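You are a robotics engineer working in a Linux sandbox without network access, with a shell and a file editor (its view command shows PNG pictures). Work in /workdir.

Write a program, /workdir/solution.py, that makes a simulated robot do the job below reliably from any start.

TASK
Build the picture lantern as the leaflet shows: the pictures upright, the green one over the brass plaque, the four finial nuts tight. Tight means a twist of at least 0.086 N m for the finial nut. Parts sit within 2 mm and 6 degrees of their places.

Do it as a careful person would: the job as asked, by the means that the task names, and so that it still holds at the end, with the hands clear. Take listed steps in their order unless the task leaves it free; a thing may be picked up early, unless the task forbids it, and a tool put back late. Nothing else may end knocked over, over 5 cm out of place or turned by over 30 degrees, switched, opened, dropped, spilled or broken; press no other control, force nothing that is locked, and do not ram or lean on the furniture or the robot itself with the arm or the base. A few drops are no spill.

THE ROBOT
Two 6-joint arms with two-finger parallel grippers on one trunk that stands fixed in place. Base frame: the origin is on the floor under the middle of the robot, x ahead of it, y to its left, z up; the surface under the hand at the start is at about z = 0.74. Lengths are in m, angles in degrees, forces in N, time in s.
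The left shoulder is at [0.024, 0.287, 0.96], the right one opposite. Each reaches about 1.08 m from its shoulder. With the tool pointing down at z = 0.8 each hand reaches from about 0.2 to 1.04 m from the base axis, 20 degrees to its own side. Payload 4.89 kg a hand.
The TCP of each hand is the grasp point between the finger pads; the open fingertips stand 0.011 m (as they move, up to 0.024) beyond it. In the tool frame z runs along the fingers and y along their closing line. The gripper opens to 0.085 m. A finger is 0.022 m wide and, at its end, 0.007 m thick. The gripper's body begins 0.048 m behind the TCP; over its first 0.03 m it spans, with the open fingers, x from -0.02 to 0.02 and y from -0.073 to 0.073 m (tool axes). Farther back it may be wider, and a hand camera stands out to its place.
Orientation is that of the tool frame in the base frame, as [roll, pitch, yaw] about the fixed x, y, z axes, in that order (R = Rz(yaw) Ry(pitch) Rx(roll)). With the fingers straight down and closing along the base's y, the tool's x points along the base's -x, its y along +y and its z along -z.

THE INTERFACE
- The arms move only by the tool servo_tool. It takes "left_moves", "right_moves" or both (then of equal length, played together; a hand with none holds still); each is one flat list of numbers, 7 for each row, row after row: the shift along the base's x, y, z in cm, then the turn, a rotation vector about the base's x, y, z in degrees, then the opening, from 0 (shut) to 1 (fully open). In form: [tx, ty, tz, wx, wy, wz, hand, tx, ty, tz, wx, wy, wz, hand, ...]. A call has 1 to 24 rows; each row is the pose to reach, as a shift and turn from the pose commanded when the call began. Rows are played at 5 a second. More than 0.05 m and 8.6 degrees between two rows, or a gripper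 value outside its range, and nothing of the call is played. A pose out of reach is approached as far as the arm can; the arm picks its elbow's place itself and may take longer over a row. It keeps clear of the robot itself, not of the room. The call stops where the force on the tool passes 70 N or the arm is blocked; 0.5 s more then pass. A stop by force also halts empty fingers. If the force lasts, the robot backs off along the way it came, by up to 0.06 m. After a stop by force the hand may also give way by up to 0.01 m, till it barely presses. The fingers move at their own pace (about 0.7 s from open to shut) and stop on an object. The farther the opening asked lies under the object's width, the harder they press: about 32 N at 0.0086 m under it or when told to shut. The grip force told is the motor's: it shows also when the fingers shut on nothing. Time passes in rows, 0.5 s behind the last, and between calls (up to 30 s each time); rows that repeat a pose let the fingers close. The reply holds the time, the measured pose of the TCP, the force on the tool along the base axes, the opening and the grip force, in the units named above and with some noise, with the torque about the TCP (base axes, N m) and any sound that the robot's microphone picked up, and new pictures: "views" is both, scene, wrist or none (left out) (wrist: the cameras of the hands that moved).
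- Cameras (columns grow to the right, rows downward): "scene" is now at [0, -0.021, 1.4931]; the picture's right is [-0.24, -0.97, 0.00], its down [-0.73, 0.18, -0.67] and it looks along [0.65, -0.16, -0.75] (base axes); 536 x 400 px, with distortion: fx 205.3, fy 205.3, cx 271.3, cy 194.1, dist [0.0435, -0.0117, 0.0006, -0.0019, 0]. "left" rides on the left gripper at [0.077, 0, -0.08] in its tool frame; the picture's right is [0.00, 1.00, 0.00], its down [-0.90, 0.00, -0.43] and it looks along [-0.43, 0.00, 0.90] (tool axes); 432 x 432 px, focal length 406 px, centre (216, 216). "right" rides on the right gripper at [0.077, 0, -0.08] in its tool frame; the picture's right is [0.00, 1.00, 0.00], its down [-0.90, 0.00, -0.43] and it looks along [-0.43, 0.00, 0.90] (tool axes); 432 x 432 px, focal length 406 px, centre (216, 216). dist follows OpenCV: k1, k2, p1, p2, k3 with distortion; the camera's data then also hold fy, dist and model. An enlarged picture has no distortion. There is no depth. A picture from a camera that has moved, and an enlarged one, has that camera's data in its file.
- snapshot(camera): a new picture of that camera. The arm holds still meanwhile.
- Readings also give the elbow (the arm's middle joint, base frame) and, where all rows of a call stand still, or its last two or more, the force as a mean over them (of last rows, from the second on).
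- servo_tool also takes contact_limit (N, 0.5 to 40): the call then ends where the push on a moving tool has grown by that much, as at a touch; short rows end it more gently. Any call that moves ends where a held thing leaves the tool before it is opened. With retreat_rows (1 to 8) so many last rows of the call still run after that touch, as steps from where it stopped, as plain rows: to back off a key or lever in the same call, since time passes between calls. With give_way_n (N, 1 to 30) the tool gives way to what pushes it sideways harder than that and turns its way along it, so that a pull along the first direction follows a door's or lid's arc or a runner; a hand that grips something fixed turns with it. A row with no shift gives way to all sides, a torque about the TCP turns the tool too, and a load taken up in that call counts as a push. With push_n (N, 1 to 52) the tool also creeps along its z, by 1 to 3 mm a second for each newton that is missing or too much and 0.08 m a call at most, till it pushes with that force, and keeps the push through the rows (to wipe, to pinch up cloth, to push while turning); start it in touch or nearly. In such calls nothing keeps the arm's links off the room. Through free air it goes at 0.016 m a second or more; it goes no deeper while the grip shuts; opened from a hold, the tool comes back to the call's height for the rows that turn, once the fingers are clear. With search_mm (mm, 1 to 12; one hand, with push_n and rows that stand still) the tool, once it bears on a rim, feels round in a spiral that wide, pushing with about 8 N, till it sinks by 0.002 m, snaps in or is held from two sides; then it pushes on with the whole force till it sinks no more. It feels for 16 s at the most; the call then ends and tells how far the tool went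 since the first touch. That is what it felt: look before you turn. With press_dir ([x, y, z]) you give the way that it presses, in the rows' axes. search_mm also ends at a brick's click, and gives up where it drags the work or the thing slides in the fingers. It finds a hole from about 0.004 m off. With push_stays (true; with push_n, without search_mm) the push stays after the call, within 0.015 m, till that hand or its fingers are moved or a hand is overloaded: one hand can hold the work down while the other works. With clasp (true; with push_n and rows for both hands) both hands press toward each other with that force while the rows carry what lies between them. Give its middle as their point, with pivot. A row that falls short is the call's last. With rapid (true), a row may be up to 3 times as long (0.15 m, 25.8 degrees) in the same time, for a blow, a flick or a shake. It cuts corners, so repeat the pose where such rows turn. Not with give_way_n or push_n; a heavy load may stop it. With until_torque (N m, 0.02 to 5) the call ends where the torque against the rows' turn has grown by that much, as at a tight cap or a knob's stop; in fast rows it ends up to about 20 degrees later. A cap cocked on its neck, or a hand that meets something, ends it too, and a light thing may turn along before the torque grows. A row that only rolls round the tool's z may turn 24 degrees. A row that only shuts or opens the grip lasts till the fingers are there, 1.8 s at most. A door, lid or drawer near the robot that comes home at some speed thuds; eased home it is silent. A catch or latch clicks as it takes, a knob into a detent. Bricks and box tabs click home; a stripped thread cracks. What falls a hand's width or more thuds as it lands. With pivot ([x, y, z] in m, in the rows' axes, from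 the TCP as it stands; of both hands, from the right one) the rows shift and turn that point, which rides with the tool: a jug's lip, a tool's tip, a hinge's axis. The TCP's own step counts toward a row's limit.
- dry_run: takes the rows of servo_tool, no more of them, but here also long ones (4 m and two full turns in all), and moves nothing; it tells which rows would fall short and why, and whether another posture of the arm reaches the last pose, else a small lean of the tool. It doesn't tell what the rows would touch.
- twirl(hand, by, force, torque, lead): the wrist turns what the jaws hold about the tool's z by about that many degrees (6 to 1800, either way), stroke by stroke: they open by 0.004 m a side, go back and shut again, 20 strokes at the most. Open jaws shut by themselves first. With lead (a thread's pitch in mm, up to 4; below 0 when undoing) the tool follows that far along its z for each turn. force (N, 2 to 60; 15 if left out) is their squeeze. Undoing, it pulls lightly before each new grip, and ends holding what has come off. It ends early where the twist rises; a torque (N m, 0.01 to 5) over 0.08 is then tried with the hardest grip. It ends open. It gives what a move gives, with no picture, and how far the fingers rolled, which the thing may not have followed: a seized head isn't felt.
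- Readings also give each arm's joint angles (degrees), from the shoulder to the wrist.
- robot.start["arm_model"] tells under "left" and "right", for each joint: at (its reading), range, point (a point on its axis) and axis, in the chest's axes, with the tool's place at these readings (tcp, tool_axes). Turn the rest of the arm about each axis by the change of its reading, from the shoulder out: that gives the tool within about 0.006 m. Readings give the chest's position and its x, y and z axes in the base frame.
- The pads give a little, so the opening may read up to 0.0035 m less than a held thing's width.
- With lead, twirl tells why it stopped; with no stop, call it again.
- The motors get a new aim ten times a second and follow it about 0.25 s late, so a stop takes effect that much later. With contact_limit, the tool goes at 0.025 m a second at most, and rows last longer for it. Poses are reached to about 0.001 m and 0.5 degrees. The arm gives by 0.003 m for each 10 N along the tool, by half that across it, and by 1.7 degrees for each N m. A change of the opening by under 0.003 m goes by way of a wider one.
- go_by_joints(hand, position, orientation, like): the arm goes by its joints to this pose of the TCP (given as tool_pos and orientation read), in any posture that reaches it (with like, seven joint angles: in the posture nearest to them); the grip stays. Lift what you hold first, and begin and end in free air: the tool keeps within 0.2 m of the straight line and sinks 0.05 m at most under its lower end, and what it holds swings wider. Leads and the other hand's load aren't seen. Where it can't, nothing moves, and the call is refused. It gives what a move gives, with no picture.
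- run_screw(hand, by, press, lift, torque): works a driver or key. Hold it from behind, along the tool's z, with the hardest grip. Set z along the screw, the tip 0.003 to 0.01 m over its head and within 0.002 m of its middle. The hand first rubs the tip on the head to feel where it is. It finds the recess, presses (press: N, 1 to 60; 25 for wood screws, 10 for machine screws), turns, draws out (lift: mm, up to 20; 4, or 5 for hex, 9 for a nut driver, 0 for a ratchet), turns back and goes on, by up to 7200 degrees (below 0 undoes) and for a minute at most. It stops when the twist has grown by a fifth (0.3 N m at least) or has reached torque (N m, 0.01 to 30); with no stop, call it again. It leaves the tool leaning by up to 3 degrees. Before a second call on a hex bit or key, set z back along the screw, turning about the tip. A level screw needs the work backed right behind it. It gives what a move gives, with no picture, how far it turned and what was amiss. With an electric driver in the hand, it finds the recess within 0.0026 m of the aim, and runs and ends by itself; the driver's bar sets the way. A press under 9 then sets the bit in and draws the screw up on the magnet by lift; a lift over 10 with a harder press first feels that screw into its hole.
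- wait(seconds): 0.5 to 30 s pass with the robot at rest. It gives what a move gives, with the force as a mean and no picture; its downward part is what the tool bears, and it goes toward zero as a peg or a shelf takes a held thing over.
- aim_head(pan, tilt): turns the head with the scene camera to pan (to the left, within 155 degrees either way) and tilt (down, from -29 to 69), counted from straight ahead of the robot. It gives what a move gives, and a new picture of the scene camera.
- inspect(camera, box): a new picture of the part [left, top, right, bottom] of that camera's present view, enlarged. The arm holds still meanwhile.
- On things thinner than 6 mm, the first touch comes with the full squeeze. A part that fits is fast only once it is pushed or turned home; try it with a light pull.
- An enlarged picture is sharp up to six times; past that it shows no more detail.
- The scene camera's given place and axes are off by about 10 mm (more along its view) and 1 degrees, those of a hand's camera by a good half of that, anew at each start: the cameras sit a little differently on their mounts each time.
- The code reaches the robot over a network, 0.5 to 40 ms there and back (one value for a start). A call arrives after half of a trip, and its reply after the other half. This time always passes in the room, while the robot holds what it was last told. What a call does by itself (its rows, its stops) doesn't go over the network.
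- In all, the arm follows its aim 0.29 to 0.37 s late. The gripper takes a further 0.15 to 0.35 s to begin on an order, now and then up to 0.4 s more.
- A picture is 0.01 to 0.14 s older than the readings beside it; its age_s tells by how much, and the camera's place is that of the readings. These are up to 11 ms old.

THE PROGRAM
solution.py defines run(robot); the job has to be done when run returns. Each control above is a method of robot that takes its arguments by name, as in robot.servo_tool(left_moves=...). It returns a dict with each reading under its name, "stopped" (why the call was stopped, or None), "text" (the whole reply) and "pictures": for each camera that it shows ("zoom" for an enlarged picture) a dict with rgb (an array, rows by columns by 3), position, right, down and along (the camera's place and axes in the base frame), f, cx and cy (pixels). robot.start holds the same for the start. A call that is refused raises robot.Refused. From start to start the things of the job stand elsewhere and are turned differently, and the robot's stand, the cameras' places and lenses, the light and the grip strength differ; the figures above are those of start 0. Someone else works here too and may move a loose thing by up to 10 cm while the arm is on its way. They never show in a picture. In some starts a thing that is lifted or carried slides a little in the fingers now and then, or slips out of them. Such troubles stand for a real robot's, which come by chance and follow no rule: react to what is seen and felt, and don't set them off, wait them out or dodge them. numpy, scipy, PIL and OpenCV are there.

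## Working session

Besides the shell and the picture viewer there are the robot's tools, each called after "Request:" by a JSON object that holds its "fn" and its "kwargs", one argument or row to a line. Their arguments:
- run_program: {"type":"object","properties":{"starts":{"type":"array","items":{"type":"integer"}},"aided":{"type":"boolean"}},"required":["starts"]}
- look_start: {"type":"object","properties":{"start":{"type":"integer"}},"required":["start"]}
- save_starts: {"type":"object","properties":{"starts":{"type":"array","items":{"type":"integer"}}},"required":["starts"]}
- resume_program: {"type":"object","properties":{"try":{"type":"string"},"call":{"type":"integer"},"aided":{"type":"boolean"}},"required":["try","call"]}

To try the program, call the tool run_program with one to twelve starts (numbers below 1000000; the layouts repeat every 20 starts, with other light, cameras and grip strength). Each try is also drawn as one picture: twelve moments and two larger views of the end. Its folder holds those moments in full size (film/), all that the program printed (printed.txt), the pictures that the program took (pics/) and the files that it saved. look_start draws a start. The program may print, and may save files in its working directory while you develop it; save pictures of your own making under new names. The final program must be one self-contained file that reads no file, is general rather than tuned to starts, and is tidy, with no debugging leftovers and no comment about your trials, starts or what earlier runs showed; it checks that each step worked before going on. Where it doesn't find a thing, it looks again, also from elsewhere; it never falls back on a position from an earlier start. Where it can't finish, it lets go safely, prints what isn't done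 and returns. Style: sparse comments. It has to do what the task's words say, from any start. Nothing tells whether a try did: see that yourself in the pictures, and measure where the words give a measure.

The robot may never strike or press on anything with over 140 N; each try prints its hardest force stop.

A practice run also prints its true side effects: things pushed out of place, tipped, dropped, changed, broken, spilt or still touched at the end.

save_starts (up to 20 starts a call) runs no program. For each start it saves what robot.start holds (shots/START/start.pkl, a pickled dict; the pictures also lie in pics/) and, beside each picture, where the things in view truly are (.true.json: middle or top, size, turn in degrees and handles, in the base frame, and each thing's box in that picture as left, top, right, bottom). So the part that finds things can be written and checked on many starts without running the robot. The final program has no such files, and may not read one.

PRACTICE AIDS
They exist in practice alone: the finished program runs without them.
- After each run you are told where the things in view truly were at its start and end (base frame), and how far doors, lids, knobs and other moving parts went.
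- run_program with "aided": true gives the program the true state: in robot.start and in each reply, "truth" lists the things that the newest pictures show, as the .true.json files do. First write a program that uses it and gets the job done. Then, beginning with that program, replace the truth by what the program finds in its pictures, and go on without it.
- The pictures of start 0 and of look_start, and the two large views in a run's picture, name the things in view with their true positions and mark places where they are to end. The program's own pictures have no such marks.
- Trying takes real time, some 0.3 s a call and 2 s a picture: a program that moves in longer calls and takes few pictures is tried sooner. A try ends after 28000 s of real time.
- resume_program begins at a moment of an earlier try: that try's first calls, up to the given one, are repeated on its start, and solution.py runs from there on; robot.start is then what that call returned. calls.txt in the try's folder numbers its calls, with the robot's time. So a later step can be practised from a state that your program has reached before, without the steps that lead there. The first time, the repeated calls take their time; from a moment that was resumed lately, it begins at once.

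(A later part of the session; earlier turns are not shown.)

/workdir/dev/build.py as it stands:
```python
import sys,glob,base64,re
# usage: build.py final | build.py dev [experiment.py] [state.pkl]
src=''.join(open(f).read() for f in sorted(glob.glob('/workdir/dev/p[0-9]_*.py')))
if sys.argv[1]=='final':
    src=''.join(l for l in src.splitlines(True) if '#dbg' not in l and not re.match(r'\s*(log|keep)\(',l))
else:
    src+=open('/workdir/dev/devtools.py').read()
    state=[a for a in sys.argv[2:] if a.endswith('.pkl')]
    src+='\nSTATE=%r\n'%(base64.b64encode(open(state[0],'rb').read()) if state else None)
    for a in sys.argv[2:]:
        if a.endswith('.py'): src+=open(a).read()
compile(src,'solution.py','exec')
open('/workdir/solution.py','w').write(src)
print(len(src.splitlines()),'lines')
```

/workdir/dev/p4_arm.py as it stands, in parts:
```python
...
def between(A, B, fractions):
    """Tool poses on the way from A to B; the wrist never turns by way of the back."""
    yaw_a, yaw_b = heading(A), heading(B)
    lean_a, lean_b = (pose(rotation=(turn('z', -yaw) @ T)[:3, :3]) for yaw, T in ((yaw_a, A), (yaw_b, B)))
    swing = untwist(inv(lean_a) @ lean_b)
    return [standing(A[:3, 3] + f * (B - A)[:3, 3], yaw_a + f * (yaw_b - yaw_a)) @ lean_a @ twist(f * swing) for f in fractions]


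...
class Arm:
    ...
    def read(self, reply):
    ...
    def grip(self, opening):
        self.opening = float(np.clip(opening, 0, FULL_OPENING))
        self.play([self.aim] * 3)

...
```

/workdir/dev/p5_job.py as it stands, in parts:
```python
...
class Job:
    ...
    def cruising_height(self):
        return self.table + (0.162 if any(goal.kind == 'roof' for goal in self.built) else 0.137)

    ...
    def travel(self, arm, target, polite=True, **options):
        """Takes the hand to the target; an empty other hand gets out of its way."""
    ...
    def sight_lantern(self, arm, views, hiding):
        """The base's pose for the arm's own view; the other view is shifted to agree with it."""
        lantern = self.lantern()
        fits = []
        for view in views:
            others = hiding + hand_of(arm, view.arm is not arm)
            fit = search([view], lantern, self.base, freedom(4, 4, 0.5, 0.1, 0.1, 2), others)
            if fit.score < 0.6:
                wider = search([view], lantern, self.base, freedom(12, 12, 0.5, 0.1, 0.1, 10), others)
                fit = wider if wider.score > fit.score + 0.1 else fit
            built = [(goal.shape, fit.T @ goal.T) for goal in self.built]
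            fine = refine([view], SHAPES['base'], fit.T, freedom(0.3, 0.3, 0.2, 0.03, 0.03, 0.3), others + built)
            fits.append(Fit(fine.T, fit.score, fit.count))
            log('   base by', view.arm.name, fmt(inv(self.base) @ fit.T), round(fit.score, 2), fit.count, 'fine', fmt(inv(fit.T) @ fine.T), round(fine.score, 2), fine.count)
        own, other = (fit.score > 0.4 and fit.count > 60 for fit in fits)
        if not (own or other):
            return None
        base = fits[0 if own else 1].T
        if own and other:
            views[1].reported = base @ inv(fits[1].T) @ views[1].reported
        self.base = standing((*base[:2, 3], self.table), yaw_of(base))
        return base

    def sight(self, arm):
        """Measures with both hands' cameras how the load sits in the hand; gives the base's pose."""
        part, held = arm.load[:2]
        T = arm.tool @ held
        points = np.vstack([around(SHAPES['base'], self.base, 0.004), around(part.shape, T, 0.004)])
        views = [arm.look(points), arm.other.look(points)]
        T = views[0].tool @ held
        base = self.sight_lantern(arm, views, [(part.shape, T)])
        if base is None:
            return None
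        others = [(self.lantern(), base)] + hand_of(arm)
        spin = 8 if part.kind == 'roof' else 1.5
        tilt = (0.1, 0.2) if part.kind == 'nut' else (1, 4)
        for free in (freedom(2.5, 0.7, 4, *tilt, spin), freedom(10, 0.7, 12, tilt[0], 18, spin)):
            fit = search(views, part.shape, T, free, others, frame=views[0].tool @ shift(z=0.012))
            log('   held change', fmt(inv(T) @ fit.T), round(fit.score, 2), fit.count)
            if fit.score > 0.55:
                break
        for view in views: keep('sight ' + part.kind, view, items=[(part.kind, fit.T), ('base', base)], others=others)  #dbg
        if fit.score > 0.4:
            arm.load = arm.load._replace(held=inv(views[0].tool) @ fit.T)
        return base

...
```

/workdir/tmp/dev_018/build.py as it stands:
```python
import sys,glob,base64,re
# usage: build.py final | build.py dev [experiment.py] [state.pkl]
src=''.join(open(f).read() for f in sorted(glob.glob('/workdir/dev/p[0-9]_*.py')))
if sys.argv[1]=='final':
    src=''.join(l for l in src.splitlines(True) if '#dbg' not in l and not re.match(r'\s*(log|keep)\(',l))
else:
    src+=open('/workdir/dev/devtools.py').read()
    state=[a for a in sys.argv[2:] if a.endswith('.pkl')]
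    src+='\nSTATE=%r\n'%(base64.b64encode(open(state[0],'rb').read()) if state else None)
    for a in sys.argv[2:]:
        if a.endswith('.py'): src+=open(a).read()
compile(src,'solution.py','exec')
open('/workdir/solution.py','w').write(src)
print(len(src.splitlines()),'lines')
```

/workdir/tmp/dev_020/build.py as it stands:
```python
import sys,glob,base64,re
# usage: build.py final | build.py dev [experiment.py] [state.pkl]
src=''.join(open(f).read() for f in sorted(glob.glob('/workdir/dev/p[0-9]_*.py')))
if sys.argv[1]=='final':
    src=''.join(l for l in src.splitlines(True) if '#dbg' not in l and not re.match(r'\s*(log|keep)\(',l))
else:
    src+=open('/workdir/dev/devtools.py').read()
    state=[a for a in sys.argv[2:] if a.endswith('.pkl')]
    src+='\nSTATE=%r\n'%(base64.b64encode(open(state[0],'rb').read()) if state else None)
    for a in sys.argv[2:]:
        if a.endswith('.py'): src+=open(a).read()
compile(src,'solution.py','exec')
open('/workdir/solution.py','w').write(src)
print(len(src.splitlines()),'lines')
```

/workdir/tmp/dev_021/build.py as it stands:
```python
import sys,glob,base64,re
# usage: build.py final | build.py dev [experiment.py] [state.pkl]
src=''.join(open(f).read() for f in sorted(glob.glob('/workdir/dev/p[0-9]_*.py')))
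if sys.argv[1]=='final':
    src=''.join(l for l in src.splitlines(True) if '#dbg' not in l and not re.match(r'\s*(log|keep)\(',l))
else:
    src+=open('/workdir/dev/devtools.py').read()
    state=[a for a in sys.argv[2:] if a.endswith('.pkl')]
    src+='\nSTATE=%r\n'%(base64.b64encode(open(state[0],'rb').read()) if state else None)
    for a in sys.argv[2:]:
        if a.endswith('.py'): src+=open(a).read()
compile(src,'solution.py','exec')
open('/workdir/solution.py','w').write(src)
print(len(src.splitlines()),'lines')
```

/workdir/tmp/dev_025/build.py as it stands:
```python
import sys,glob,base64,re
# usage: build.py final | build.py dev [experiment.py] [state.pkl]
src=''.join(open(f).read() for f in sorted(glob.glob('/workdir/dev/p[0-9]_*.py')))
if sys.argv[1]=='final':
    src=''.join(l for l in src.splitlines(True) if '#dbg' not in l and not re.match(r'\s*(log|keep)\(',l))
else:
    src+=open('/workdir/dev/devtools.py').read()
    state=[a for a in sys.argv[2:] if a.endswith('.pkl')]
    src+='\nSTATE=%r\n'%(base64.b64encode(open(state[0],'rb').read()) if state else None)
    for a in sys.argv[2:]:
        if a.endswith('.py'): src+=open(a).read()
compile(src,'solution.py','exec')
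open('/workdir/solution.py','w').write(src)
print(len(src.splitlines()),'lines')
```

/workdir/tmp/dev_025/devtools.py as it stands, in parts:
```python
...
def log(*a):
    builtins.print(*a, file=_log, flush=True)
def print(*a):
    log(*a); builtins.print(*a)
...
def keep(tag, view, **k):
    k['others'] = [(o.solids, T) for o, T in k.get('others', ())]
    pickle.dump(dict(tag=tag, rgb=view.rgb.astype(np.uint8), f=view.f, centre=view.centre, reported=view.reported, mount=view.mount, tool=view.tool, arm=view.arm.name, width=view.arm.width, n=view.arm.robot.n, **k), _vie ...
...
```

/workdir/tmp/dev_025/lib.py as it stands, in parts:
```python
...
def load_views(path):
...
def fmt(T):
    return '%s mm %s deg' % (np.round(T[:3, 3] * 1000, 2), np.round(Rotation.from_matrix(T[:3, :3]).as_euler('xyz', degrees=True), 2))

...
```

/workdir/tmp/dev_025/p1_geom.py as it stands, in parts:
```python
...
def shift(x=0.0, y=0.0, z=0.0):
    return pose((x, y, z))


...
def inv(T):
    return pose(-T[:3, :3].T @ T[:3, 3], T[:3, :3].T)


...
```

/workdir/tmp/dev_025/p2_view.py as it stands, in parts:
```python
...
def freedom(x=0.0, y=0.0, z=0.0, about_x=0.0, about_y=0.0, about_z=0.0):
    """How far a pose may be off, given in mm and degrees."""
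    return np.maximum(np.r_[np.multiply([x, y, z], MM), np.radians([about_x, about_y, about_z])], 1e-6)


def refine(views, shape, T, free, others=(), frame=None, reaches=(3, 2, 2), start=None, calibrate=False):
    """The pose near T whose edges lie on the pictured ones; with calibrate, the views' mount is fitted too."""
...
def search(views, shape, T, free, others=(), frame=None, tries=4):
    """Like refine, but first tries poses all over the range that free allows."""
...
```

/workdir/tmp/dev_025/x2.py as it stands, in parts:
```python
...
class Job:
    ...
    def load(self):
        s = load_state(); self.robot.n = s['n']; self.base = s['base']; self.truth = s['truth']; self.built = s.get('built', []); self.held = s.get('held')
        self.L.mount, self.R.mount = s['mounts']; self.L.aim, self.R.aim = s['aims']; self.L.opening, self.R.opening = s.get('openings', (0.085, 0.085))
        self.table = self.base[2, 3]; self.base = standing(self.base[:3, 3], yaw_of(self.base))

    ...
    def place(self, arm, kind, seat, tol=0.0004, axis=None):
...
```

```bash
cd /workdir; grep -A28 'LOST post' runs/030_start156/log.txt | grep -v -E 'base by|settle' | cut -c1-330; echo ...; grep -B12 -A14 'not seated' runs/030_start156/log.txt | grep -v -E 'settle' | cut -c1-200; echo; grep -A12 'LOST nut' runs/030_start157/log.txt | grep -v -E 'base by|settle|TRUTH' | cut -c1-330;  grep -A22 'SIDE' runs/030_start157/log.txt | grep -v -E 'base by|settle|TRUTH' | cut -c1-200
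```

```text
!! LOST post call 155
TRUTH base [0.602, 0.118, 0.799] y-112 t0; tube [0.603, 0.118, 0.79] y-100 t0; post [0.665, -0.002, 0.749] y-104 t90; post [0.661, -0.115, 0.792] y-92 t0; post [0.625, 0.066, 0.8] y158 t0; post [0.655, 0.139, 0.8] y-112 t0; green panel [0.606, 0.353, 0.786] y-5 t2; yellow panel [0.616, 0.457, 0.786] y-5 t2; orange panel [0.602, 
find lantern [0.17, 0.21, 0.21, 0.24, 0.61, 0.72, 0.63, 0.53, 0.23, 0.31, 0.19, 0.2, 0.27, 0.21, 0.29, 0.31, 0.73]
STOCK 13 base [603.06 117.08 739.7 ] mm [   0.      0.   -112.25] deg leaflet 0.80 [0.922 0.142]; roof 0.82 [ 0.474 -0.172]; rack 0.67 [0.608 0.379]; yellow panel 0.77 [0.617 0.46 ]; blue panel 0.78 [0.611 0.406]; green panel 0.77 [0.606 0.353]; orange panel 0.64 [0.602 0.3  ]; board 0.81 [ 0.66  -0.138]; post 0.76 [ 0.661 -0.11
   examine post tilt 90 [ 0.665 -0.002  0.749] 0.74 -> 0.68 [654.43 -44.82 748.86] mm [ 90.14   0.75 166.1 ] deg
== saved lost184 at call 184 time 356.8
PLAN post  right cost 0.23 headings -1 -22 lean 0 call 184 356.8
   spot post [ 0.15 -0.28  0.24] mm [-0.21 -0.05 -0.68] deg 0.86 433
   spot post [0.09 0.22 0.05] mm [ 0.03 -0.16 -0.02] deg 0.77 502
   gripped 0.0181 [-0.04  0.11  0.32] [-0.23 -0.15 -0.12] mm [ 0.09 -0.05 -0.11] deg
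   held change [-0.05 -0.07 -0.09] mm [ 0.35 -0.06 -0.23] deg 0.74 579
   [202] servo_tool: stopped in row 14 (right hand): touch
   touch [ 0.26  0.22 -0.23] mm [ 0.01 -0.06 -0.18] deg [-0.6 -0.4  0.7]
   wiggled [ 0.35  0.26 -0.23] mm [ 0.01 -0.06 -0.18] deg [0.6 0.3 2.3]
   placed [ 0.29  0.16 -0.1 ] mm [-0.03  0.01 -0.51] deg 0.76 605
== saved built5 at call 208 time 406.6
SIDE post right cost 0.96 heading 76 tilt 1 hold [ 0.  16.9 33.5] mm [90. 90.  0.] deg call 208
   spot post [-0.58 -0.01  0.48] mm [0.25 0.13 0.1 ] deg 0.61 380
   spot post [ 0.03  0.08 -0.07] mm [-0.06 -0.04  0.37] deg 0.8 387
   gripped 0.0179 [ 0.06 -0.06 -0.03] [ 0.06 -0.2  -0.25] mm [-0.05  0.21  0.02] deg
PLAN post  left cost 4.89 headings 90 -22 lean 14 call 219 434.2
   spot post [-0.42 -0.07  0.66] mm [-0.6  -0.01  0.33] deg 0.66 659
...
PLAN yellow panel  left cost 3.23 headings -5 -22 lean 0 call 286 563.9
   spot yellow panel [0.64 2.13 0.03] mm [ 1.55 -0.    0.14] deg 0.93 133
   spot yellow panel [-0.74  0.07  0.05] mm [ 0.03  0.   -0.04] deg 0.92 204
   gripped 0.0038 [0.06 0.39 0.11] [-0.47 -0.    0.09] mm [ 0.13  0.11 -0.13] deg
   base by left [-0.04  0.34 -0.62] mm [-0.02  0.09 -0.07] deg 0.65 874 fine [-0.03 -0.19  0.08] mm [ 0.01 -0.01 -0.  ] deg 0.91 104
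   base by right [-0.07  0.13 -0.93] mm [-0.01 -0.02  0.21] deg 0.76 1034 fine [-0.04 -0.14  0.01] mm [ 0.   -0.   -0.08] deg 0.85 164
   held change [-0.09 -1.35 -1.62] mm [-0.65 -0.4   1.2 ] deg 0.6 256
   [300] servo_tool: stopped in row 24 (left hand): touch
   touch [-0.21 -0.81 11.75] mm [-0.1   0.01 -0.01] deg [-0.5  1.   0.6]
   wiggled [-0.36 -0.98 11.65] mm [-0.1   0.01 -0.01] deg [0.1 0.8 2.7]
!! not seated 0.011649373597576451
   base by left [ 0.01  0.31 -0.66] mm [ 0.04  0.05 -0.19] deg 0.7 881 fine [-0.05 -0.16  0.11] mm [ 0.   -0.01  0.18] deg 0.92 105
   base by right [ 0.98 -0.12 -0.01] mm [ 0.03 -0.01  0.02] deg 0.73 1035 fine [-0.2  -0.03 -0.05] mm [ 0.  -0.   0.1] deg 0.84 169
   held change [-0.34  0.34 -4.39] mm [ 0.07  0.63 -0.23] deg 0.63 255
   [312] servo_tool: stopped in row 7 (left hand): touch
   touch [ 0.01 -0.77  7.14] mm [-0.18 -0.12  0.18] deg [-0.7  1.1  0.4]
   wiggled [-0.79 -0.66  6.94] mm [-0.18 -0.12  0.28] deg [0.5 0.4 2.6]
   base by left [ 0.03  0.64 -1.49] mm [-0.06  0.02 -0.01] deg 0.7 1319 fine [-0.05 -0.19  0.24] mm [-0.   -0.01  0.08] deg 0.66 172
   base by right [ 1.53 -0.38 -0.09] mm [-0.05 -0.15  0.19] deg 0.69 1333 fine [-0.57 -0.12 -0.04] mm [ 0.01 -0.    0.03] deg 0.73 249
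   placed [-0.   -0.02  0.05] mm [ 0.39 -0.11 -0.71] deg 0.97 152
== saved built9 at call 318 time 626.5
PLAN green panel  left cost 3.69 headings -5 68 lean 0 call 318 626.5
   spot green panel [-0.02 -0.69 -0.11] mm [-0.28  0.    0.16] deg 0.9 184

!! LOST nut call 330
find lantern [0.68, 0.72, 0.67, 0.69, 0.28, 0.28, 0.28, 0.28, 0.18, 0.19, 0.18, 0.19, 0.22, 0.23, 0.22, 0.22, 0.72]
STOCK 6 base [650.91  26.02 739.96] mm [   0.      0.   -121.82] deg leaflet 0.67 [1.028 0.024]; rack 0.71 [0.675 0.233]; board 0.82 [ 0.757 -0.238]; nut 0.75 [0.798 0.141]; nut 0.72 [0.782 0.098]; nut 0.50 [0.843 0.438]
   examine nut tilt 0 [0.843 0.438 0.752] 0.5 -> 0.79 [835.87 428.8  749.25] mm [ 90.35  -4.82 139.29] deg
      upright 0.3 [841.7  435.17 740.27] mm [  -0.     -0.   -158.55] deg
== saved lost359 at call 359 time 854.1
PLAN nut  left cost 2.87 headings 35 -32 lean 0 call 359 854.1
   spot nut [ 0.27 -0.2   0.08] mm [-0. -0.  0.] deg 0.68 162
   spot nut [ 0.1  -0.14  0.04] mm [-0. -0.  0.] deg 0.59 224
   gripped 0.0174 [-0.01 -0.01  0.22] [-0.32  0.14 -0.15] mm [-0.1  -0.    0.03] deg
SIDE nut left cost 1.92 heading 49 tilt 0 hold [ 0.  16.9 -4. ] mm [90. 90.  0.] deg call 415
   spot nut [ 0.01 -0.01  0.19] mm [-0.08  0.97 -0.04] deg 0.67 179
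   spot nut [ 0.2  -0.3  -0.19] mm [-0.23 -0.64  0.  ] deg 0.64 227
   gripped 0.0171 [-0.11 -0.02 -0.01] [ 0.17 -0.17  0.16] mm [-0.14  0.22 -0.01] deg
PLAN nut  right cost 11.34 headings 20 -32 lean 14 call 426 1295.3
   spot nut [ 0.23 -1.05  0.32] mm [-0.06 -0.61 -1.51] deg 0.61 204
   gripped 0.0181 [ 0.11 -0.2   0.15] [-0.35  0.27 -0.63] mm [-0.2  -0.14  0.19] deg
   make way left
   held change [ 0.2   0.26 -0.42] mm [0.01 0.09 0.1 ] deg 0.57 85
   [446] servo_tool: stopped in row 6 (right hand): touch
   touch [-0.12 -0.78  4.46] mm [-0.19  0.02 -0.01] deg [-0.2 -0.3  1.1]
   [451] twirl: fingers rolled: 990.0 | strokes: 7
   twirl 1800 [597.   16.1 879.7] mm [179.8   0.2  57.9] deg 0.0282 [ 0.06  0.08 -0.07] [0.02 0.01 0.02] 1409.0
   [452] twirl: fingers rolled: 900.0 | strokes: 6
   twirl 1800 [597.   15.7 877.3] mm [-179.8    0.4   57.7] deg 0.0282 [ 0.   -0.05  0.17] [ 0.   -0.01 -0.02] 1470.2
   [453] twirl: fingers rolled: 280.0 | strokes: 4 | stopped: the twist at the wrist rose to the torque asked for
   twirl 1800 [596.9  16.3 876.8] mm [-179.4   -0.4  173.9] deg 0.0275 [-0.06 -0.13  0.16] [ 0.   -0.01 -0.01] 1505.2
```

```bash
cd /workdir; cat > tmp/w1.py <<'E'
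exec(open('dev/lib.py').read())
import re
for d in sorted(glob.glob('runs/0[23][0-9]_*')):
    if d[5:8] not in ('026','030'): continue
    V=[v for v in load_views(d+'/views.pkl') if v.tag.startswith('sight')]
    for a,b in zip(V[::2],V[1::2]):
        kind=a.tag.split()[1]; sh,T=a.items[0]
        spin = 8 if kind == 'roof' else 1.5
        t0 = 0.1 if kind == 'nut' else 1
        fr=a.tool@shift(z=0.012)
        f0=refine([a,b],sh,T,freedom(1,0.7,1,t0,1,spin),a.others,fr)
        f1=search([a,b],sh,T,freedom(10,0.7,14,t0,18,spin),a.others,frame=fr)
        e=inv(T)@f1.T
        if f0.score<0.68 or (np.linalg.norm(e[:3,3])>0.0015 and f1.score>f0.score-0.05): print(d[5:],a.d['n'],kind,'%.2f %.2f'%(f0.score,f1.score),f0.count,f1.count,fmt(e),flush=True)
E
time python3 tmp/w1.py
```

```text
026_start149 244 panel 0.84 0.84 208 208 [-0.33  0.04 -1.82] mm [ 0.03 -0.29  0.01] deg
030_start154 374 nut 0.63 0.66 56 56 [-0.06  0.14  0.44] mm [-0.55  0.15  0.23] deg
030_start156 297 panel 0.60 0.80 257 242 [ -0.09   0.04 -13.56] mm [-0.35  0.14 -0.55] deg
030_start156 305 panel 0.63 0.78 255 245 [-0.1  -0.32 -7.26] mm [-0.25  0.07  0.16] deg
030_start156 473 nut 0.74 0.73 47 48 [ 0.48 -0.25 -1.41] mm [1.52 2.63 0.1 ] deg
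030_start157 441 nut 0.62 0.65 86 87 [-0.45 -0.19 -0.66] mm [-0.89  2.92 -0.44] deg
real	1m18.637s
user	2m23.033s
sys	0m0.822s
```

```bash
cd /workdir; python3 - <<'E'
p='dev/p2_view.py'; s=open(p).read()
s=s.rstrip('\n')+'''


def search_outward(views, shape, T, near, far, good, others, frame=None):
    """Searches the near range, and the far one too unless that gave a good score."""
    fit = search(views, shape, T, near, others, frame)
    wider = search(views, shape, T, far, others, frame) if fit.score < good else fit
    return wider if wider.score > fit.score + 0.08 else fit
'''
open(p,'w').write(s)
p='dev/p5_job.py'; s=open(p).read()
old=s[s.index("            fit = search([view], lantern, self.base, freedom(4, 4, 0.5"):s.index("            built = [(goal.shape, fit.T @ goal.T)")]
s=s.replace(old,"""            near, far = freedom(4, 4, 0.5, 0.1, 0.1, 2), freedom(12, 12, 0.5, 0.1, 0.1, 10)
            fit = search_outward([view], lantern, self.base, near, far, 0.6, others)
""")
old=s[s.index("        for free in (freedom(2.5, 0.7, 4, *tilt"):s.index("        for view in views: keep('sight '")]
s=s.replace(old,"""        near, far = freedom(2.5, 0.7, 4, *tilt, spin), freedom(10, 0.7, 15, tilt[0], 18, spin)
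        fit = search_outward(views, part.shape, T, near, far, 0.74, others, views[0].tool @ shift(z=0.012))
        log('   held change', fmt(inv(T) @ fit.T), round(fit.score, 2), fit.count)
""")
open(p,'w').write(s)
E
cat dev/e_slip.py dev/e_stop.py; grep -h -E 'held change' runs/0[23]*/log.txt | awk '{gsub(/[\[\]]/," "); if ($3*$3+$5*$5>12 || $8*$8>9) print}' | cut -c1-100 | head -20; grep -l 'left the tool' runs/0[23]*/log.txt | tr '\n' ' '
```

```text
# forced slips during lift-off
_carry = Job.carry
def carry(self, arm, place):
    if not hasattr(self, 'drops'):
        self.rng = np.random.default_rng(int(abs(self.robot.start['left_tool_pos'][0] * 1e4)))
        self.drops = DROPS(self.rng)
        log('DROPS', self.drops)
    k = len(self.built)
    if k in self.drops and arm.aim[2, 3] < self.table + 0.14:
        self.drops.remove(k)
        part = arm.load.part
        z = max(0, self.rng.uniform(0.05, 0.13) - 0.03)
        T = shift(*self.rng.normal(size=2) * 0.002, z) @ arm.aim
        if part.kind == 'nut': T = T @ turn('y', self.rng.choice([-40, 40]) if arm.spare_reach(T) > 0.2 else -35)
        arm.go(T)
        arm.grip(arm.width + 0.008); self.robot.wait(seconds=1); arm.grip(0)
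        log('DROP', part, round(z + 0.03, 3), 'call', self.robot.n)
    return _carry(self, arm, place)
Job.carry = carry
def DROPS(rng): return [int(rng.integers(2, 6)), int(rng.integers(6, 10)), int(rng.integers(11, 15))]

_out = Job.carry_out
def carry_out(self, goals):
    if len(self.built) >= STOP: raise Trouble('enough')
    return _out(self, goals)
Job.carry_out = carry_out
   held change  -1.29  1.25  6.74  mm  -0.    0.   -0.02  deg 0.76 27
   held change  -0.4  -1.26  5.99  mm   0.02 -0.   -0.03  deg 0.68 33
   held change  -0.51 -2.09  3.99  mm   0.   -0.    0.01  deg 0.74 35
   held change  -0.02 -0.5  -5.44  mm  -0.38  0.2   0.21  deg 0.88 212
   held change   0.26 -0.14 -3.51  mm  -0.18  0.17  0.1   deg 0.77 641
   held change   0.31 -0.25 -3.69  mm  -0.04 -0.06 -0.08  deg 0.62 58
   held change  -0.34  0.34 -4.39  mm   0.07  0.63 -0.23  deg 0.63 255
runs/020_start110/log.txt runs/021_start131/log.txt runs/022_start135/log.txt runs/024_start137/log.txt runs/024_start139/log.txt runs/030_start156/log.txt runs/030_start157/log.txt 
```

```bash
cd /workdir; cat > dev/e_slip2.py <<'E'

import warnings; warnings.simplefilter('ignore')
_carry = Job.carry
def carry(self, arm, place):
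    if not hasattr(self, 'drops'):
        self.rng = np.random.default_rng(int(abs(self.robot.start['left_tool_pos'][0] * 1e4)) + int(self.robot.start['pictures']['scene']['rgb'].sum()))
        self.drops = [int(self.rng.choice([0, 1, 10, 2, 3])), int(self.rng.integers(4, 10)), int(self.rng.integers(9, 15))]
        log('DROPS', self.drops)
    k = len(self.built)
    if k in self.drops and arm.aim[2, 3] < self.table + 0.14:
        self.drops.remove(k)
        part = arm.load.part
        hover = shift(z=max(0, self.cruising_height() - place[2, 3])) @ place @ inv(arm.load.held)
        top = shift(z=hover[2, 3] - arm.aim[2, 3]) @ arm.aim
        f = self.rng.uniform(0, 0.85)
        self.travel(arm, between(top, hover, [f])[0])
        arm.opening = arm.width + 0.008
        self.travel(arm, hover); self.robot.wait(seconds=1); arm.grip(0)
        log('!! DROP', part, round(f, 2), 'call', self.robot.n)
    return _carry(self, arm, place)
Job.carry = carry
E
python3 dev/build.py dev dev/e_slip2.py
```

```text
1825 lines
```

Request:
{"fn": "run_program", "kwargs": {
  "starts": [158,159,160,161,162,163],
  "aided": true
}}

```text
start 158: the program ran to its end; ended at 1123 s after 544 calls; force stops 0; side effects: none; picture: runs/031_start158/film.png
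truly, at the start (base frame, m): lantern base middle [0.602, -0.049, 0.799], turned 9.0 degrees; battery tea light middle [0.591, -0.228, 0.758], turned -154.0 degrees; diffuser tube middle [0.693, -0.165, 0.77], turned 48.0 degrees; corner post middle [0.763, -0.279, 0.792], turned -97.0 degrees; corner post middle [0.757, -0.324, 0.792], turned -97.0 degrees; corner post middle [0.751, -0.368, 0.792], turned -97.0 degrees; corner post middle [0.745, -0.413, 0.792], turned -97.0 degrees; spring panel middle [0.766, 0.136, 0.786], turned -2.0 degrees; summer panel middle [0.769, 0.24, 0.786], turned -2.0 degrees; autumn panel middle [0.764, 0.085, 0.786], turned -2.0 degrees; winter panel middle [0.767, 0.191, 0.786], turned -2.0 degrees; lantern roof middle [0.463, -0.301, 0.76], turned -176.0 degrees; finial nut middle [0.694, 0.157, 0.752], turned 110.0 degrees; finial nut middle [0.561, 0.049, 0.752], turned -170.0 degrees; finial nut middle [0.526, 0.327, 0.752], turned -67.0 degrees; finial nut middle [0.621, 0.125, 0.752], turned 75.0 degrees
truly, at the end (base frame, m): lantern base middle [0.602, -0.049, 0.799], turned 10.0 degrees; diffuser tube middle [0.603, -0.048, 0.79], turned 51.0 degrees; corner post middle [0.556, -0.015, 0.8], turned -80.0 degrees; corner post middle [0.635, -0.002, 0.8], turned -170.0 degrees; corner post middle [0.569, -0.095, 0.8], turned -170.0 degrees; corner post middle [0.648, -0.081, 0.8], turned -80.0 degrees; spring panel middle [0.769, 0.162, 0.786], turned -1.0 degrees; summer panel middle [0.778, 0.27, 0.786], turned -1.0 degrees; autumn panel middle [0.783, 0.112, 0.786], turned -1.0 degrees; winter panel middle [0.748, 0.171, 0.786], turned -1.0 degrees; lantern roof middle [0.463, -0.301, 0.76], turned -176.0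 degrees; finial nut middle [0.694, 0.157, 0.752], turned 110.0 degrees; finial nut middle [0.561, 0.049, 0.752], turned -170.0 degrees; finial nut middle [0.526, 0.327, 0.752], turned -67.0 degrees; finial nut middle [0.621, 0.125, 0.752], turned 75.0 degrees
Stopped: the blue panel could not be put in its place.
Not done: blue panel, orange panel, yellow panel, green panel, roof, nut, nut, nut, nut

start 159: the program ran to its end; ended at 1887 s after 630 calls; force stops 0; side effects: none; picture: runs/031_start159/film.png
truly, at the start (base frame, m): lantern base middle [0.459, 0.043, 0.799], turned 164.0 degrees; battery tea light middle [0.488, -0.079, 0.758], turned -106.0 degrees; diffuser tube middle [0.593, -0.038, 0.77], turned 37.0 degrees; corner post middle [0.64, -0.207, 0.792], turned -102.0 degrees; corner post middle [0.631, -0.251, 0.792], turned -102.0 degrees; corner post middle [0.621, -0.295, 0.792], turned -102.0 degrees; corner post middle [0.612, -0.339, 0.792], turned -102.0 degrees; spring panel middle [0.603, 0.244, 0.786], turned 9.0 degrees; summer panel middle [0.587, 0.347, 0.786], turned 9.0 degrees; autumn panel middle [0.61, 0.192, 0.786], turned 9.0 degrees; winter panel middle [0.595, 0.298, 0.786], turned 9.0 degrees; lantern roof middle [0.452, -0.305, 0.76], turned -43.0 degrees; finial nut middle [0.76, 0.287, 0.752], turned 50.0 degrees; finial nut middle [0.678, 0.199, 0.752], turned 1.0 degrees; finial nut middle [0.49, 0.3, 0.752], turned -178.0 degrees; finial nut middle [0.661, 0.004, 0.752], turned -141.0 degrees
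truly, at the end (base frame, m): lantern base middle [0.459, 0.042, 0.799], turned 164.0 degrees; corner post middle [0.409, 0.013, 0.8], turned -107.0 degrees; corner post middle [0.486, -0.009, 0.8], turned 163.0 degrees; corner post middle [0.431, 0.09, 0.8], turned -14.0 degrees; summer panel middle [0.421, 0.051, 0.801], turned 74.0 degrees; autumn panel middle [0.448, 0.002, 0.801], turned -16.0 degrees; lantern roof middle [0.459, 0.041, 0.864], turned -16.0 degrees; finial nut middle [0.508, 0.068, 0.862], turned 16.0 degrees; finial nut middle [0.431, 0.09, 0.862], turned 175.0 degrees; finial nut middle [0.486, -0.009, 0.862], turned 147.0 degrees; finial nut middle [0.409, 0.013, 0.862], turned 179.0 degrees

start 160: the program ran to its end; ended at 1917 s after 652 calls; force stops 0; side effects: none; picture: runs/031_start160/film.png
truly, at the start (base frame, m): lantern base middle [0.696, -0.139, 0.799], turned 6.0 degrees; battery tea light middle [0.736, -0.008, 0.758], turned 159.0 degrees; diffuser tube middle [0.695, -0.279, 0.77], turned -144.0 degrees; corner post middle [0.809, -0.291, 0.792], turned -104.0 degrees; corner post middle [0.798, -0.334, 0.792], turned -104.0 degrees; corner post middle [0.787, -0.378, 0.792], turned -104.0 degrees; corner post middle [0.776, -0.422, 0.792], turned -104.0 degrees; spring panel middle [0.747, 0.137, 0.786], turned 0.0 degrees; summer panel middle [0.747, 0.241, 0.786], turned 0.0 degrees; autumn panel middle [0.746, 0.085, 0.786], turned 0.0 degrees; winter panel middle [0.747, 0.191, 0.786], turned 0.0 degrees; lantern roof middle [0.66, -0.456, 0.76], turned 75.0 degrees; finial nut middle [0.569, -0.104, 0.752], turned -179.0 degrees; finial nut middle [0.823, 0.057, 0.752], turned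 150.0 degrees; finial nut middle [0.55, 0.244, 0.752], turned 144.0 degrees; finial nut middle [0.605, 0.112, 0.752], turned 136.0 degrees
truly, at the end (base frame, m): lantern base middle [0.693, -0.137, 0.799], turned 2.0 degrees; corner post middle [0.655, -0.178, 0.8], turned -178.0 degrees; corner post middle [0.734, -0.175, 0.8], turned 94.0 degrees; corner post middle [0.651, -0.098, 0.8], turned -89.0 degrees; spring panel middle [0.695, -0.176, 0.801], turned 2.0 degrees; winter panel middle [0.653, -0.138, 0.801], turned -87.0 degrees; lantern roof middle [0.693, -0.136, 0.864], turned 93.0 degrees; finial nut middle [0.734, -0.175, 0.862], turned 161.0 degrees; finial nut middle [0.651, -0.098, 0.862], turned 134.0 degrees; finial nut middle [0.654, -0.178, 0.862], turned 114.0 degrees; finial nut middle [0.731, -0.095, 0.862], turned 116.0 degrees

start 161: the program ran to its end; ended at 1845 s after 635 calls; force stops 0; side effects: none; picture: runs/031_start161/film.png
truly, at the start (base frame, m): lantern base middle [0.501, 0.025, 0.799], turned 18.0 degrees; battery tea light middle [0.515, -0.212, 0.758], turned -57.0 degrees; diffuser tube middle [0.667, -0.215, 0.77], turned -124.0 degrees; corner post middle [0.727, -0.297, 0.792], turned -80.0 degrees; corner post middle [0.735, -0.342, 0.792], turned -80.0 degrees; corner post middle [0.743, -0.386, 0.792], turned -80.0 degrees; corner post middle [0.751, -0.43, 0.792], turned -80.0 degrees; spring panel middle [0.558, 0.204, 0.786], turned 7.0 degrees; summer panel middle [0.545, 0.307, 0.786], turned 7.0 degrees; autumn panel middle [0.565, 0.152, 0.786], turned 7.0 degrees; winter panel middle [0.551, 0.258, 0.786], turned 7.0 degrees; lantern roof middle [0.599, -0.396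, 0.76], turned -13.0 degrees; finial nut middle [0.393, -0.128, 0.752], turned -69.0 degrees; finial nut middle [0.639, -0.047, 0.752], turned 118.0 degrees; finial nut middle [0.52, -0.082, 0.752], turned -171.0 degrees; finial nut middle [0.683, -0.083, 0.752], turned -60.0 degrees
truly, at the end (base frame, m): lantern base middle [0.5, 0.027, 0.799], turned 17.0 degrees; corner post middle [0.45, 0.054, 0.8], turned -74.0 degrees; corner post middle [0.526, 0.077, 0.8], turned 17.0 degrees; corner post middle [0.473, -0.023, 0.8], turned 16.0 degrees; autumn panel middle [0.488, 0.066, 0.801], turned 17.0 degrees; winter panel middle [0.462, 0.015, 0.801], turned -73.0 degrees; lantern roof middle [0.5, 0.027, 0.864], turned 17.0 degrees; finial nut middle [0.549, 0.001, 0.862], turned -75.0 degrees; finial nut middle [0.45, 0.054, 0.862], turned 97.0 degrees; finial nut middle [0.473, -0.022, 0.862], turned 111.0 degrees; finial nut middle [0.527, 0.077, 0.862], turned -71.0 degrees

start 162: the program ran to its end; ended at 1560 s after 758 calls; force stops 0; side effects: none; picture: runs/031_start162/film.png
truly, at the start (base frame, m): lantern base middle [0.79, 0.007, 0.799], turned -130.0 degrees; battery tea light middle [0.606, -0.236, 0.758], turned -120.0 degrees; diffuser tube middle [0.511, -0.129, 0.77], turned -135.0 degrees; corner post middle [0.817, -0.201, 0.792], turned -89.0 degrees; corner post middle [0.817, -0.246, 0.792], turned -89.0 degrees; corner post middle [0.817, -0.291, 0.792], turned -89.0 degrees; corner post middle [0.818, -0.336, 0.792], turned -89.0 degrees; spring panel middle [0.83, 0.284, 0.786], turned 18.0 degrees; summer panel middle [0.798, 0.383, 0.786], turned 18.0 degrees; autumn panel middle [0.845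, 0.235, 0.786], turned 18.0 degrees; winter panel middle [0.813, 0.336, 0.786], turned 18.0 degrees; lantern roof middle [0.705, -0.194, 0.76], turned -91.0 degrees; finial nut middle [0.514, -0.066, 0.752], turned 15.0 degrees; finial nut middle [0.633, 0.191, 0.752], turned -111.0 degrees; finial nut middle [0.665, 0.072, 0.752], turned -154.0 degrees; finial nut middle [0.651, 0.26, 0.752], turned 38.0 degrees
truly, at the end (base frame, m): lantern base middle [0.79, 0.009, 0.799], turned -130.0 degrees; diffuser tube middle [0.791, 0.008, 0.79], turned -177.0 degrees; corner post middle [0.786, 0.065, 0.8], turned -130.0 degrees; corner post middle [0.795, -0.048, 0.8], turned 49.0 degrees; corner post middle [0.846, 0.013, 0.8], turned 50.0 degrees; corner post middle [0.734, 0.004, 0.8], turned -131.0 degrees; spring panel middle [0.832, 0.274, 0.786], turned 15.0 degrees; summer panel middle [0.807, 0.377, 0.786], turned 15.0 degrees; autumn panel middle [0.848, 0.226, 0.786], turned 15.0 degrees; winter panel middle [0.824, 0.282, 0.786], turned 15.0 degrees; lantern roof middle [0.705, -0.194, 0.76], turned -91.0 degrees; finial nut middle [0.514, -0.066, 0.752], turned 15.0 degrees; finial nut middle [0.651, 0.26, 0.752], turned 38.0 degrees
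Stopped: no blue panel was found.
Not done: blue panel, orange panel, yellow panel, green panel, roof, nut, nut, nut, nut

start 163: the program ran to its end; ended at 2275 s after 827 calls; force stops 0; side effects: none; picture: runs/031_start163/film.png
truly, at the start (base frame, m): lantern base middle [0.69, -0.014, 0.799], turned 88.0 degrees; battery tea light middle [0.536, -0.03, 0.758], turned -147.0 degrees; diffuser tube middle [0.649, -0.371, 0.77], turned -135.0 degrees; corner post middle [0.839, -0.255, 0.792], turned -100.0 degrees; corner post middle [0.831, -0.299, 0.792], turned -100.0 degrees; corner post middle [0.823, -0.343, 0.792], turned -100.0 degrees; corner post middle [0.815, -0.388, 0.792], turned -100.0 degrees; spring panel middle [0.654, 0.158, 0.786], turned -6.0 degrees; summer panel middle [0.664, 0.261, 0.786], turned -6.0 degrees; autumn panel middle [0.649, 0.106, 0.786], turned -6.0 degrees; winter panel middle [0.66, 0.212, 0.786], turned -6.0 degrees; lantern roof middle [0.635, -0.232, 0.76], turned -157.0 degrees; finial nut middle [0.78, -0.144, 0.752], turned 108.0 degrees; finial nut middle [0.764, 0.284, 0.752], turned 57.0 degrees; finial nut middle [0.531, 0.129, 0.752], turned -119.0 degrees; finial nut middle [0.705, 0.421, 0.752], turned 65.0 degrees
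truly, at the end (base frame, m): lantern base middle [0.691, -0.013, 0.799], turned 87.0 degrees; corner post middle [0.652, 0.029, 0.8], turned 177.0 degrees; corner post middle [0.648, -0.051, 0.8], turned -93.0 degrees; corner post middle [0.728, -0.055, 0.8], turned 176.0 degrees; autumn panel middle [0.65, -0.011, 0.801], turned 87.0 degrees; winter panel middle [0.688, -0.053, 0.801], turned -3.0 degrees; lantern roof middle [0.69, -0.013, 0.864], turned 177.0 degrees; finial nut middle [0.732, 0.025, 0.862], turned 90.0 degrees; finial nut middle [0.648, -0.051, 0.862], turned 31.0 degrees; finial nut middle [0.652, 0.029, 0.862], turned -155.0 degrees; finial nut middle [0.727, -0.055, 0.862], turned 36.0 degrees
```

```bash
cd /workdir; python3 tmp/sum.py 031 | cut -c1-130 | grep -v dyaw | uniq -c | cut -c5- | head -150; tail -n 3 runs/031*/printed.txt | cut -c1-200
```

```text
  1 == 031_start158
  1    !! DROP blue panel 0.06 call 204
  1    !! LOST blue panel call 216
  1    !! LOST blue panel call 254
  1    !! LOST blue panel call 291
  1    !! LOST blue panel call 328
  1    !! LOST blue panel call 365
  1    !! LOST blue panel call 402
  1    !! LOST blue panel call 440
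  1    !! LOST blue panel call 477
  1    SIDE blue panel left cost 19.12 heading 89 tilt 36 hold [ 0.    6.41 27.09] mm [  0.  45. -90.] deg call 506
  1    !! LOST blue panel call 512
  1    checks 9 max mm 2.66 max deg 2.1 min score 0.15 spot [0.54, 0.58, 0.62] held [0.66, 0.67] wiggles 4
  1 == 031_start159
  1    !! DROP post 0.49 call 111
  1    !! LOST post call 123
  1    !! not seated 0.002905904682544813
  1    !! not seated 0.002968858189575818
  1    !! DROP post 0.27 call 259
  1    !! LOST post call 271
  1    SIDE post right cost 0.49 heading 77 tilt 1 hold [ -0.  -16.9  33.5] mm [-90.  90.   0.] deg call 300
  1    !! DROP nut 0.65 call 517
  1    !! LOST nut call 529
  1    SIDE nut right cost 2.53 heading -24 tilt 0 hold [ 0.  16.9 -4. ] mm [ 90. -90.   0.] deg call 585
  1    checks 24 max mm 7.39 max deg 2.0 min score 0.16 spot [0.56, 0.57, 0.58] held [0.74, 0.75] wiggles 9
  1 == 031_start160
  1    !! travel right stopped in row 11 (right hand): the held thing left the tool; the commanded pose is now the measured one [-3.67
  1    !! DROP post 0.6 call 131
  1    !! LOST post call 143
  1    !! travel right stopped in row 7 (right hand): the held thing left the tool; the commanded pose is now the measured one [-0.48 
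  1    !! DROP post 0.02 call 231
  1    !! LOST post call 243
  1    SIDE post right cost 2.34 heading 37 tilt 3 hold [ 0.  16.9 -4. ] mm [90. 90.  0.] deg call 272
  1    !! travel left stopped in row 11 (left hand): the held thing left the tool; the commanded pose is now the measured one [ 77.51 
  1    !! LOST post call 295
  1    SIDE post right cost 1.08 heading 88 tilt 1 hold [ -0.  -16.9  33.5] mm [-90.  90.   0.] deg call 326
  1    !! DROP roof 0.68 call 469
  1    !! LOST roof call 481
  1    checks 24 max mm 7.05 max deg 3.9 min score 0.23 spot [0.43, 0.54, 0.59] held [0.69, 0.7] wiggles 8
  1 == 031_start161
  1    !! DROP post 0.53 call 139
  1    !! LOST post call 151
  1    !! DROP orange panel 0.47 call 289
  1    !! LOST orange panel call 301
  1    SIDE orange panel left cost 14.94 heading -73 tilt 54 hold [ -0.   -12.79  40.89] mm [180.  60. -90.] deg call 330
  1    !! DROP roof 0.26 call 436
  1    !! LOST roof call 448
  1    !! LOST nut call 577
  1    checks 24 max mm 6.81 max deg 3.7 min score 0.21 spot [0.53, 0.53, 0.54] held [0.68, 0.69] wiggles 7
  1 == 031_start162
  1    !! travel left None [ 8.5  11.48  3.24] mm [ 10.74  16.53 -86.39] deg to [797.06  11.18 934.12] mm [180. -10. 110.] deg call 29
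  1    !! travel right None [  7.98 -11.26   3.13] mm [-10.63  16.43  86.41] deg to [789.6    4.45 933.89] mm [-180.  -10. -110.] deg 
  1    !! LOST tube call 81
  1    !! DROP post 0.45 call 170
  1    !! LOST post call 183
  1    !! not seated 0.0022601841450134996
  1    !! sits badly
  1    !! not seated 0.0029040416995075313
  1    !! not seated 0.0021035487189353663
  1    SIDE post right cost 8.18 heading 87 tilt 1 hold [ -0.  -20.9  21. ] mm [-90. -90.   0.] deg call 334
  1    !! not seated 0.0018528474024263053
  1    !! sits badly
  1    !! DROP blue panel 0.01 call 430
  1    !! LOST blue panel call 442
  1    !! LOST blue panel call 480
  1    !! LOST blue panel call 517
  1    !! LOST blue panel call 554
  1    !! LOST blue panel call 627
  1    !! LOST blue panel call 688
  1    checks 24 max mm 7.84 max deg 6.2 min score 0.12 spot [0.01, 0.43, 0.6] held [0.74, 0.75] wiggles 11
  1 == 031_start163
  1    !! DROP post 0.75 call 138
  1    !! LOST post call 150
  1    !! travel right stopped in row 14 (right hand): the held thing left the tool; the commanded pose is now the measured one [-42.6
  1    !! LOST post call 197
  1    SIDE post right cost 0.65 heading -70 tilt 1 hold [ 0.  16.9 33.5] mm [ 90. -90.   0.] deg call 278
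  1    !! DROP green panel 0.65 call 401
  1    !! LOST green panel call 414
  1    SIDE green panel left cost 6.88 heading 3 tilt 17 hold [ 0.    8.76 43.65] mm [ -0.  75. -90.] deg call 443
  1    !! LOST green panel call 446
  1    SIDE green panel left cost 21.05 heading 2 tilt 11 hold [-0.   -6.41 52.41] mm [180. -45.  90.] deg call 481
  1    !! LOST green panel call 491
  1    DRAG green panel left heading 15 tilt 0 [0.831 0.556 0.   ] call 520
  1    !! LOST green panel call 525
  1    SIDE green panel left cost 4.60 heading -77 tilt 1 hold [ 0.   14.77 46.  ] mm [ 90. -90.   0.] deg call 554
  1    !! travel right stopped in row 4 (right hand): the held thing left the tool; the commanded pose is now the measured one [-135.5
  1    !! LOST nut call 652
  1    SIDE nut right cost 19.42 heading -5 tilt 0 hold [ 0.  16.9  8.5] mm [ 90. -90.   0.] deg call 733
  1    !! LOST nut call 748
  1    SIDE nut right cost 2.15 heading -0 tilt 1 hold [ 0.  16.9 -4. ] mm [ 90. -90.   0.] deg call 777
  1    checks 21 max mm 9.33 max deg 3.3 min score 0.22 spot [0.32, 0.51, 0.54] held [0.61, 0.71] wiggles 5
==> runs/031_start158/printed.txt <==
Stopped: the blue panel could not be put in its place.
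Not done: blue panel, orange panel, yellow panel, green panel, roof, nut, nut, nut, nut

==> runs/031_start159/printed.txt <==

==> runs/031_start160/printed.txt <==

==> runs/031_start161/printed.txt <==

==> runs/031_start162/printed.txt <==
Stopped: no blue panel was found.
Not done: blue panel, orange panel, yellow panel, green panel, roof, nut, nut, nut, nut

==> runs/031_start163/printed.txt <==
```

```bash
cd /workdir; grep -A46 'DROP blue' runs/031_start158/log.txt | grep -v -E 'base by|settle|find lantern' | sed -E 's/(TRUTH).*(green panel.*blue panel [^;]*;).*/\1 \2/; s/(STOCK [0-9]+).*(rack.*)board.*/\1 \2/' | cut -c1-300
```

```text
!! DROP blue panel 0.06 call 204
   perched [ 1.87 -5.11  0.78] mm [ -7.39   1.97 -10.49] deg 0.31 156
   placed [ 0.92 -0.32  2.47] mm [ 0.2  -0.06  0.89] deg 0.19 149
   perched [ 3.34 -5.84  5.25] mm [ 0.11  4.94 10.38] deg 0.19 280
   placed [-0.42 -0.46  1.61] mm [-0.03  0.08  0.3 ] deg 0.15 186
   perched [-10.3   -6.82   5.29] mm [-2.21 -1.61  5.61] deg 0.29 206
   placed [-0.01  0.23  1.46] mm [-0.05 -0.32  0.21] deg 0.17 142
!! LOST blue panel call 216
TRUTH green panel [0.766, 0.135, 0.786] y-2 t4; yellow panel [0.769, 0.24, 0.786] y-2 t2; orange panel [0.764, 0.085, 0.786] y-2 t2; blue panel [0.747, 0.151, 0.784] y-2 t20;
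STOCK 10 rack 0.64 [0.766 0.165]; orange panel 0.62 [0.765 0.086]; yellow panel 0.63 [0.77  0.236]; 
   examine blue panel tilt 6 [0.764 0.137 0.784] 0.52 -> 0.52 [747.06 165.3  745.23] mm [-20.01   0.06 178.47] deg
== saved lost246 at call 246 time 466.8
PLAN blue panel  left cost 10.29 headings -2 -80 lean 0 call 246 466.8
   spot blue panel [-0.11 -0.35 -0.3 ] mm [0.54 0.11 0.06] deg 0.58 183
   spot blue panel [-0.51 -0.19 -0.45] mm [ 1.11 -0.15  0.1 ] deg 0.67 204
   gripped 0.0088 [-0.04  1.19  7.78] [-0.83  2.26 -3.77] mm [ 0.47 -0.01 -0.02] deg
!! LOST blue panel call 254
TRUTH green panel [0.763, 0.145, 0.794] y-4 t17; yellow panel [0.78, 0.253, 0.786] y-2 t4; orange panel [0.782, 0.097, 0.786] y-2 t4; blue panel [0.744, 0.155, 0.788] y-2 t19;
STOCK 10 rack 0.67 [0.778 0.176]; yellow panel 0.58 [0.779 0.247]; orange panel 0.56 [0.78  0.094]; 
   examine blue panel tilt 167 [0.749 0.153 0.802] 0.48 -> 0.42 [749.08 163.31 744.98] mm [-10.81   0.31 178.48] deg
== saved lost283 at call 283 time 550.6
PLAN blue panel  left cost 4.87 headings -1 -80 lean 0 call 283 550.6
   spot blue panel [-0.23 -1.13 -0.17] mm [-0.7  -0.    0.25] deg 0.89 183
   spot blue panel [ 0.1   0.14 -0.07] mm [-0.06 -0.   -0.02] deg 0.83 205
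   gripped 0.0088 [-0.14 -0.02  0.8 ] [-0.29 -0.19 -0.58] mm [ 0.11 -0.13 -0.11] deg
!! LOST blue panel call 291
TRUTH green panel [0.77, 0.15, 0.788] y-1 t6; yellow panel [0.777, 0.259, 0.786] y-1 t4; orange panel [0.783, 0.102, 0.786] y-1 t2; blue panel [0.748, 0.159, 0.787] y-1 t12;
STOCK 10 rack 0.63 [0.778 0.181]; orange panel 0.64 [0.783 0.102]; yellow panel 0.70 [0.777 0.26 ]; 
   examine blue panel tilt 13 [0.748 0.158 0.803] 0.5 -> 0.42 [748.94 166.37 745.14] mm [ -9.97   0.02 179.08] deg
== saved lost320 at call 320 time 633.1
PLAN blue panel  left cost 6.74 headings -1 -80 lean 14 call 320 633.1
   spot blue panel [-0.49 -0.71 -0.1 ] mm [-0.69  0.25  0.09] deg 0.85 187
   spot blue panel [-0.33  0.03 -0.08] mm [ 0.01 -0.12 -0.02] deg 0.77 204
   gripped 0.009 [ 0.19 -0.58  0.14] [-0.69 -0.01 -0.45] mm [ 0.46 -0.13 -0.15] deg
!! LOST blue panel call 328
```

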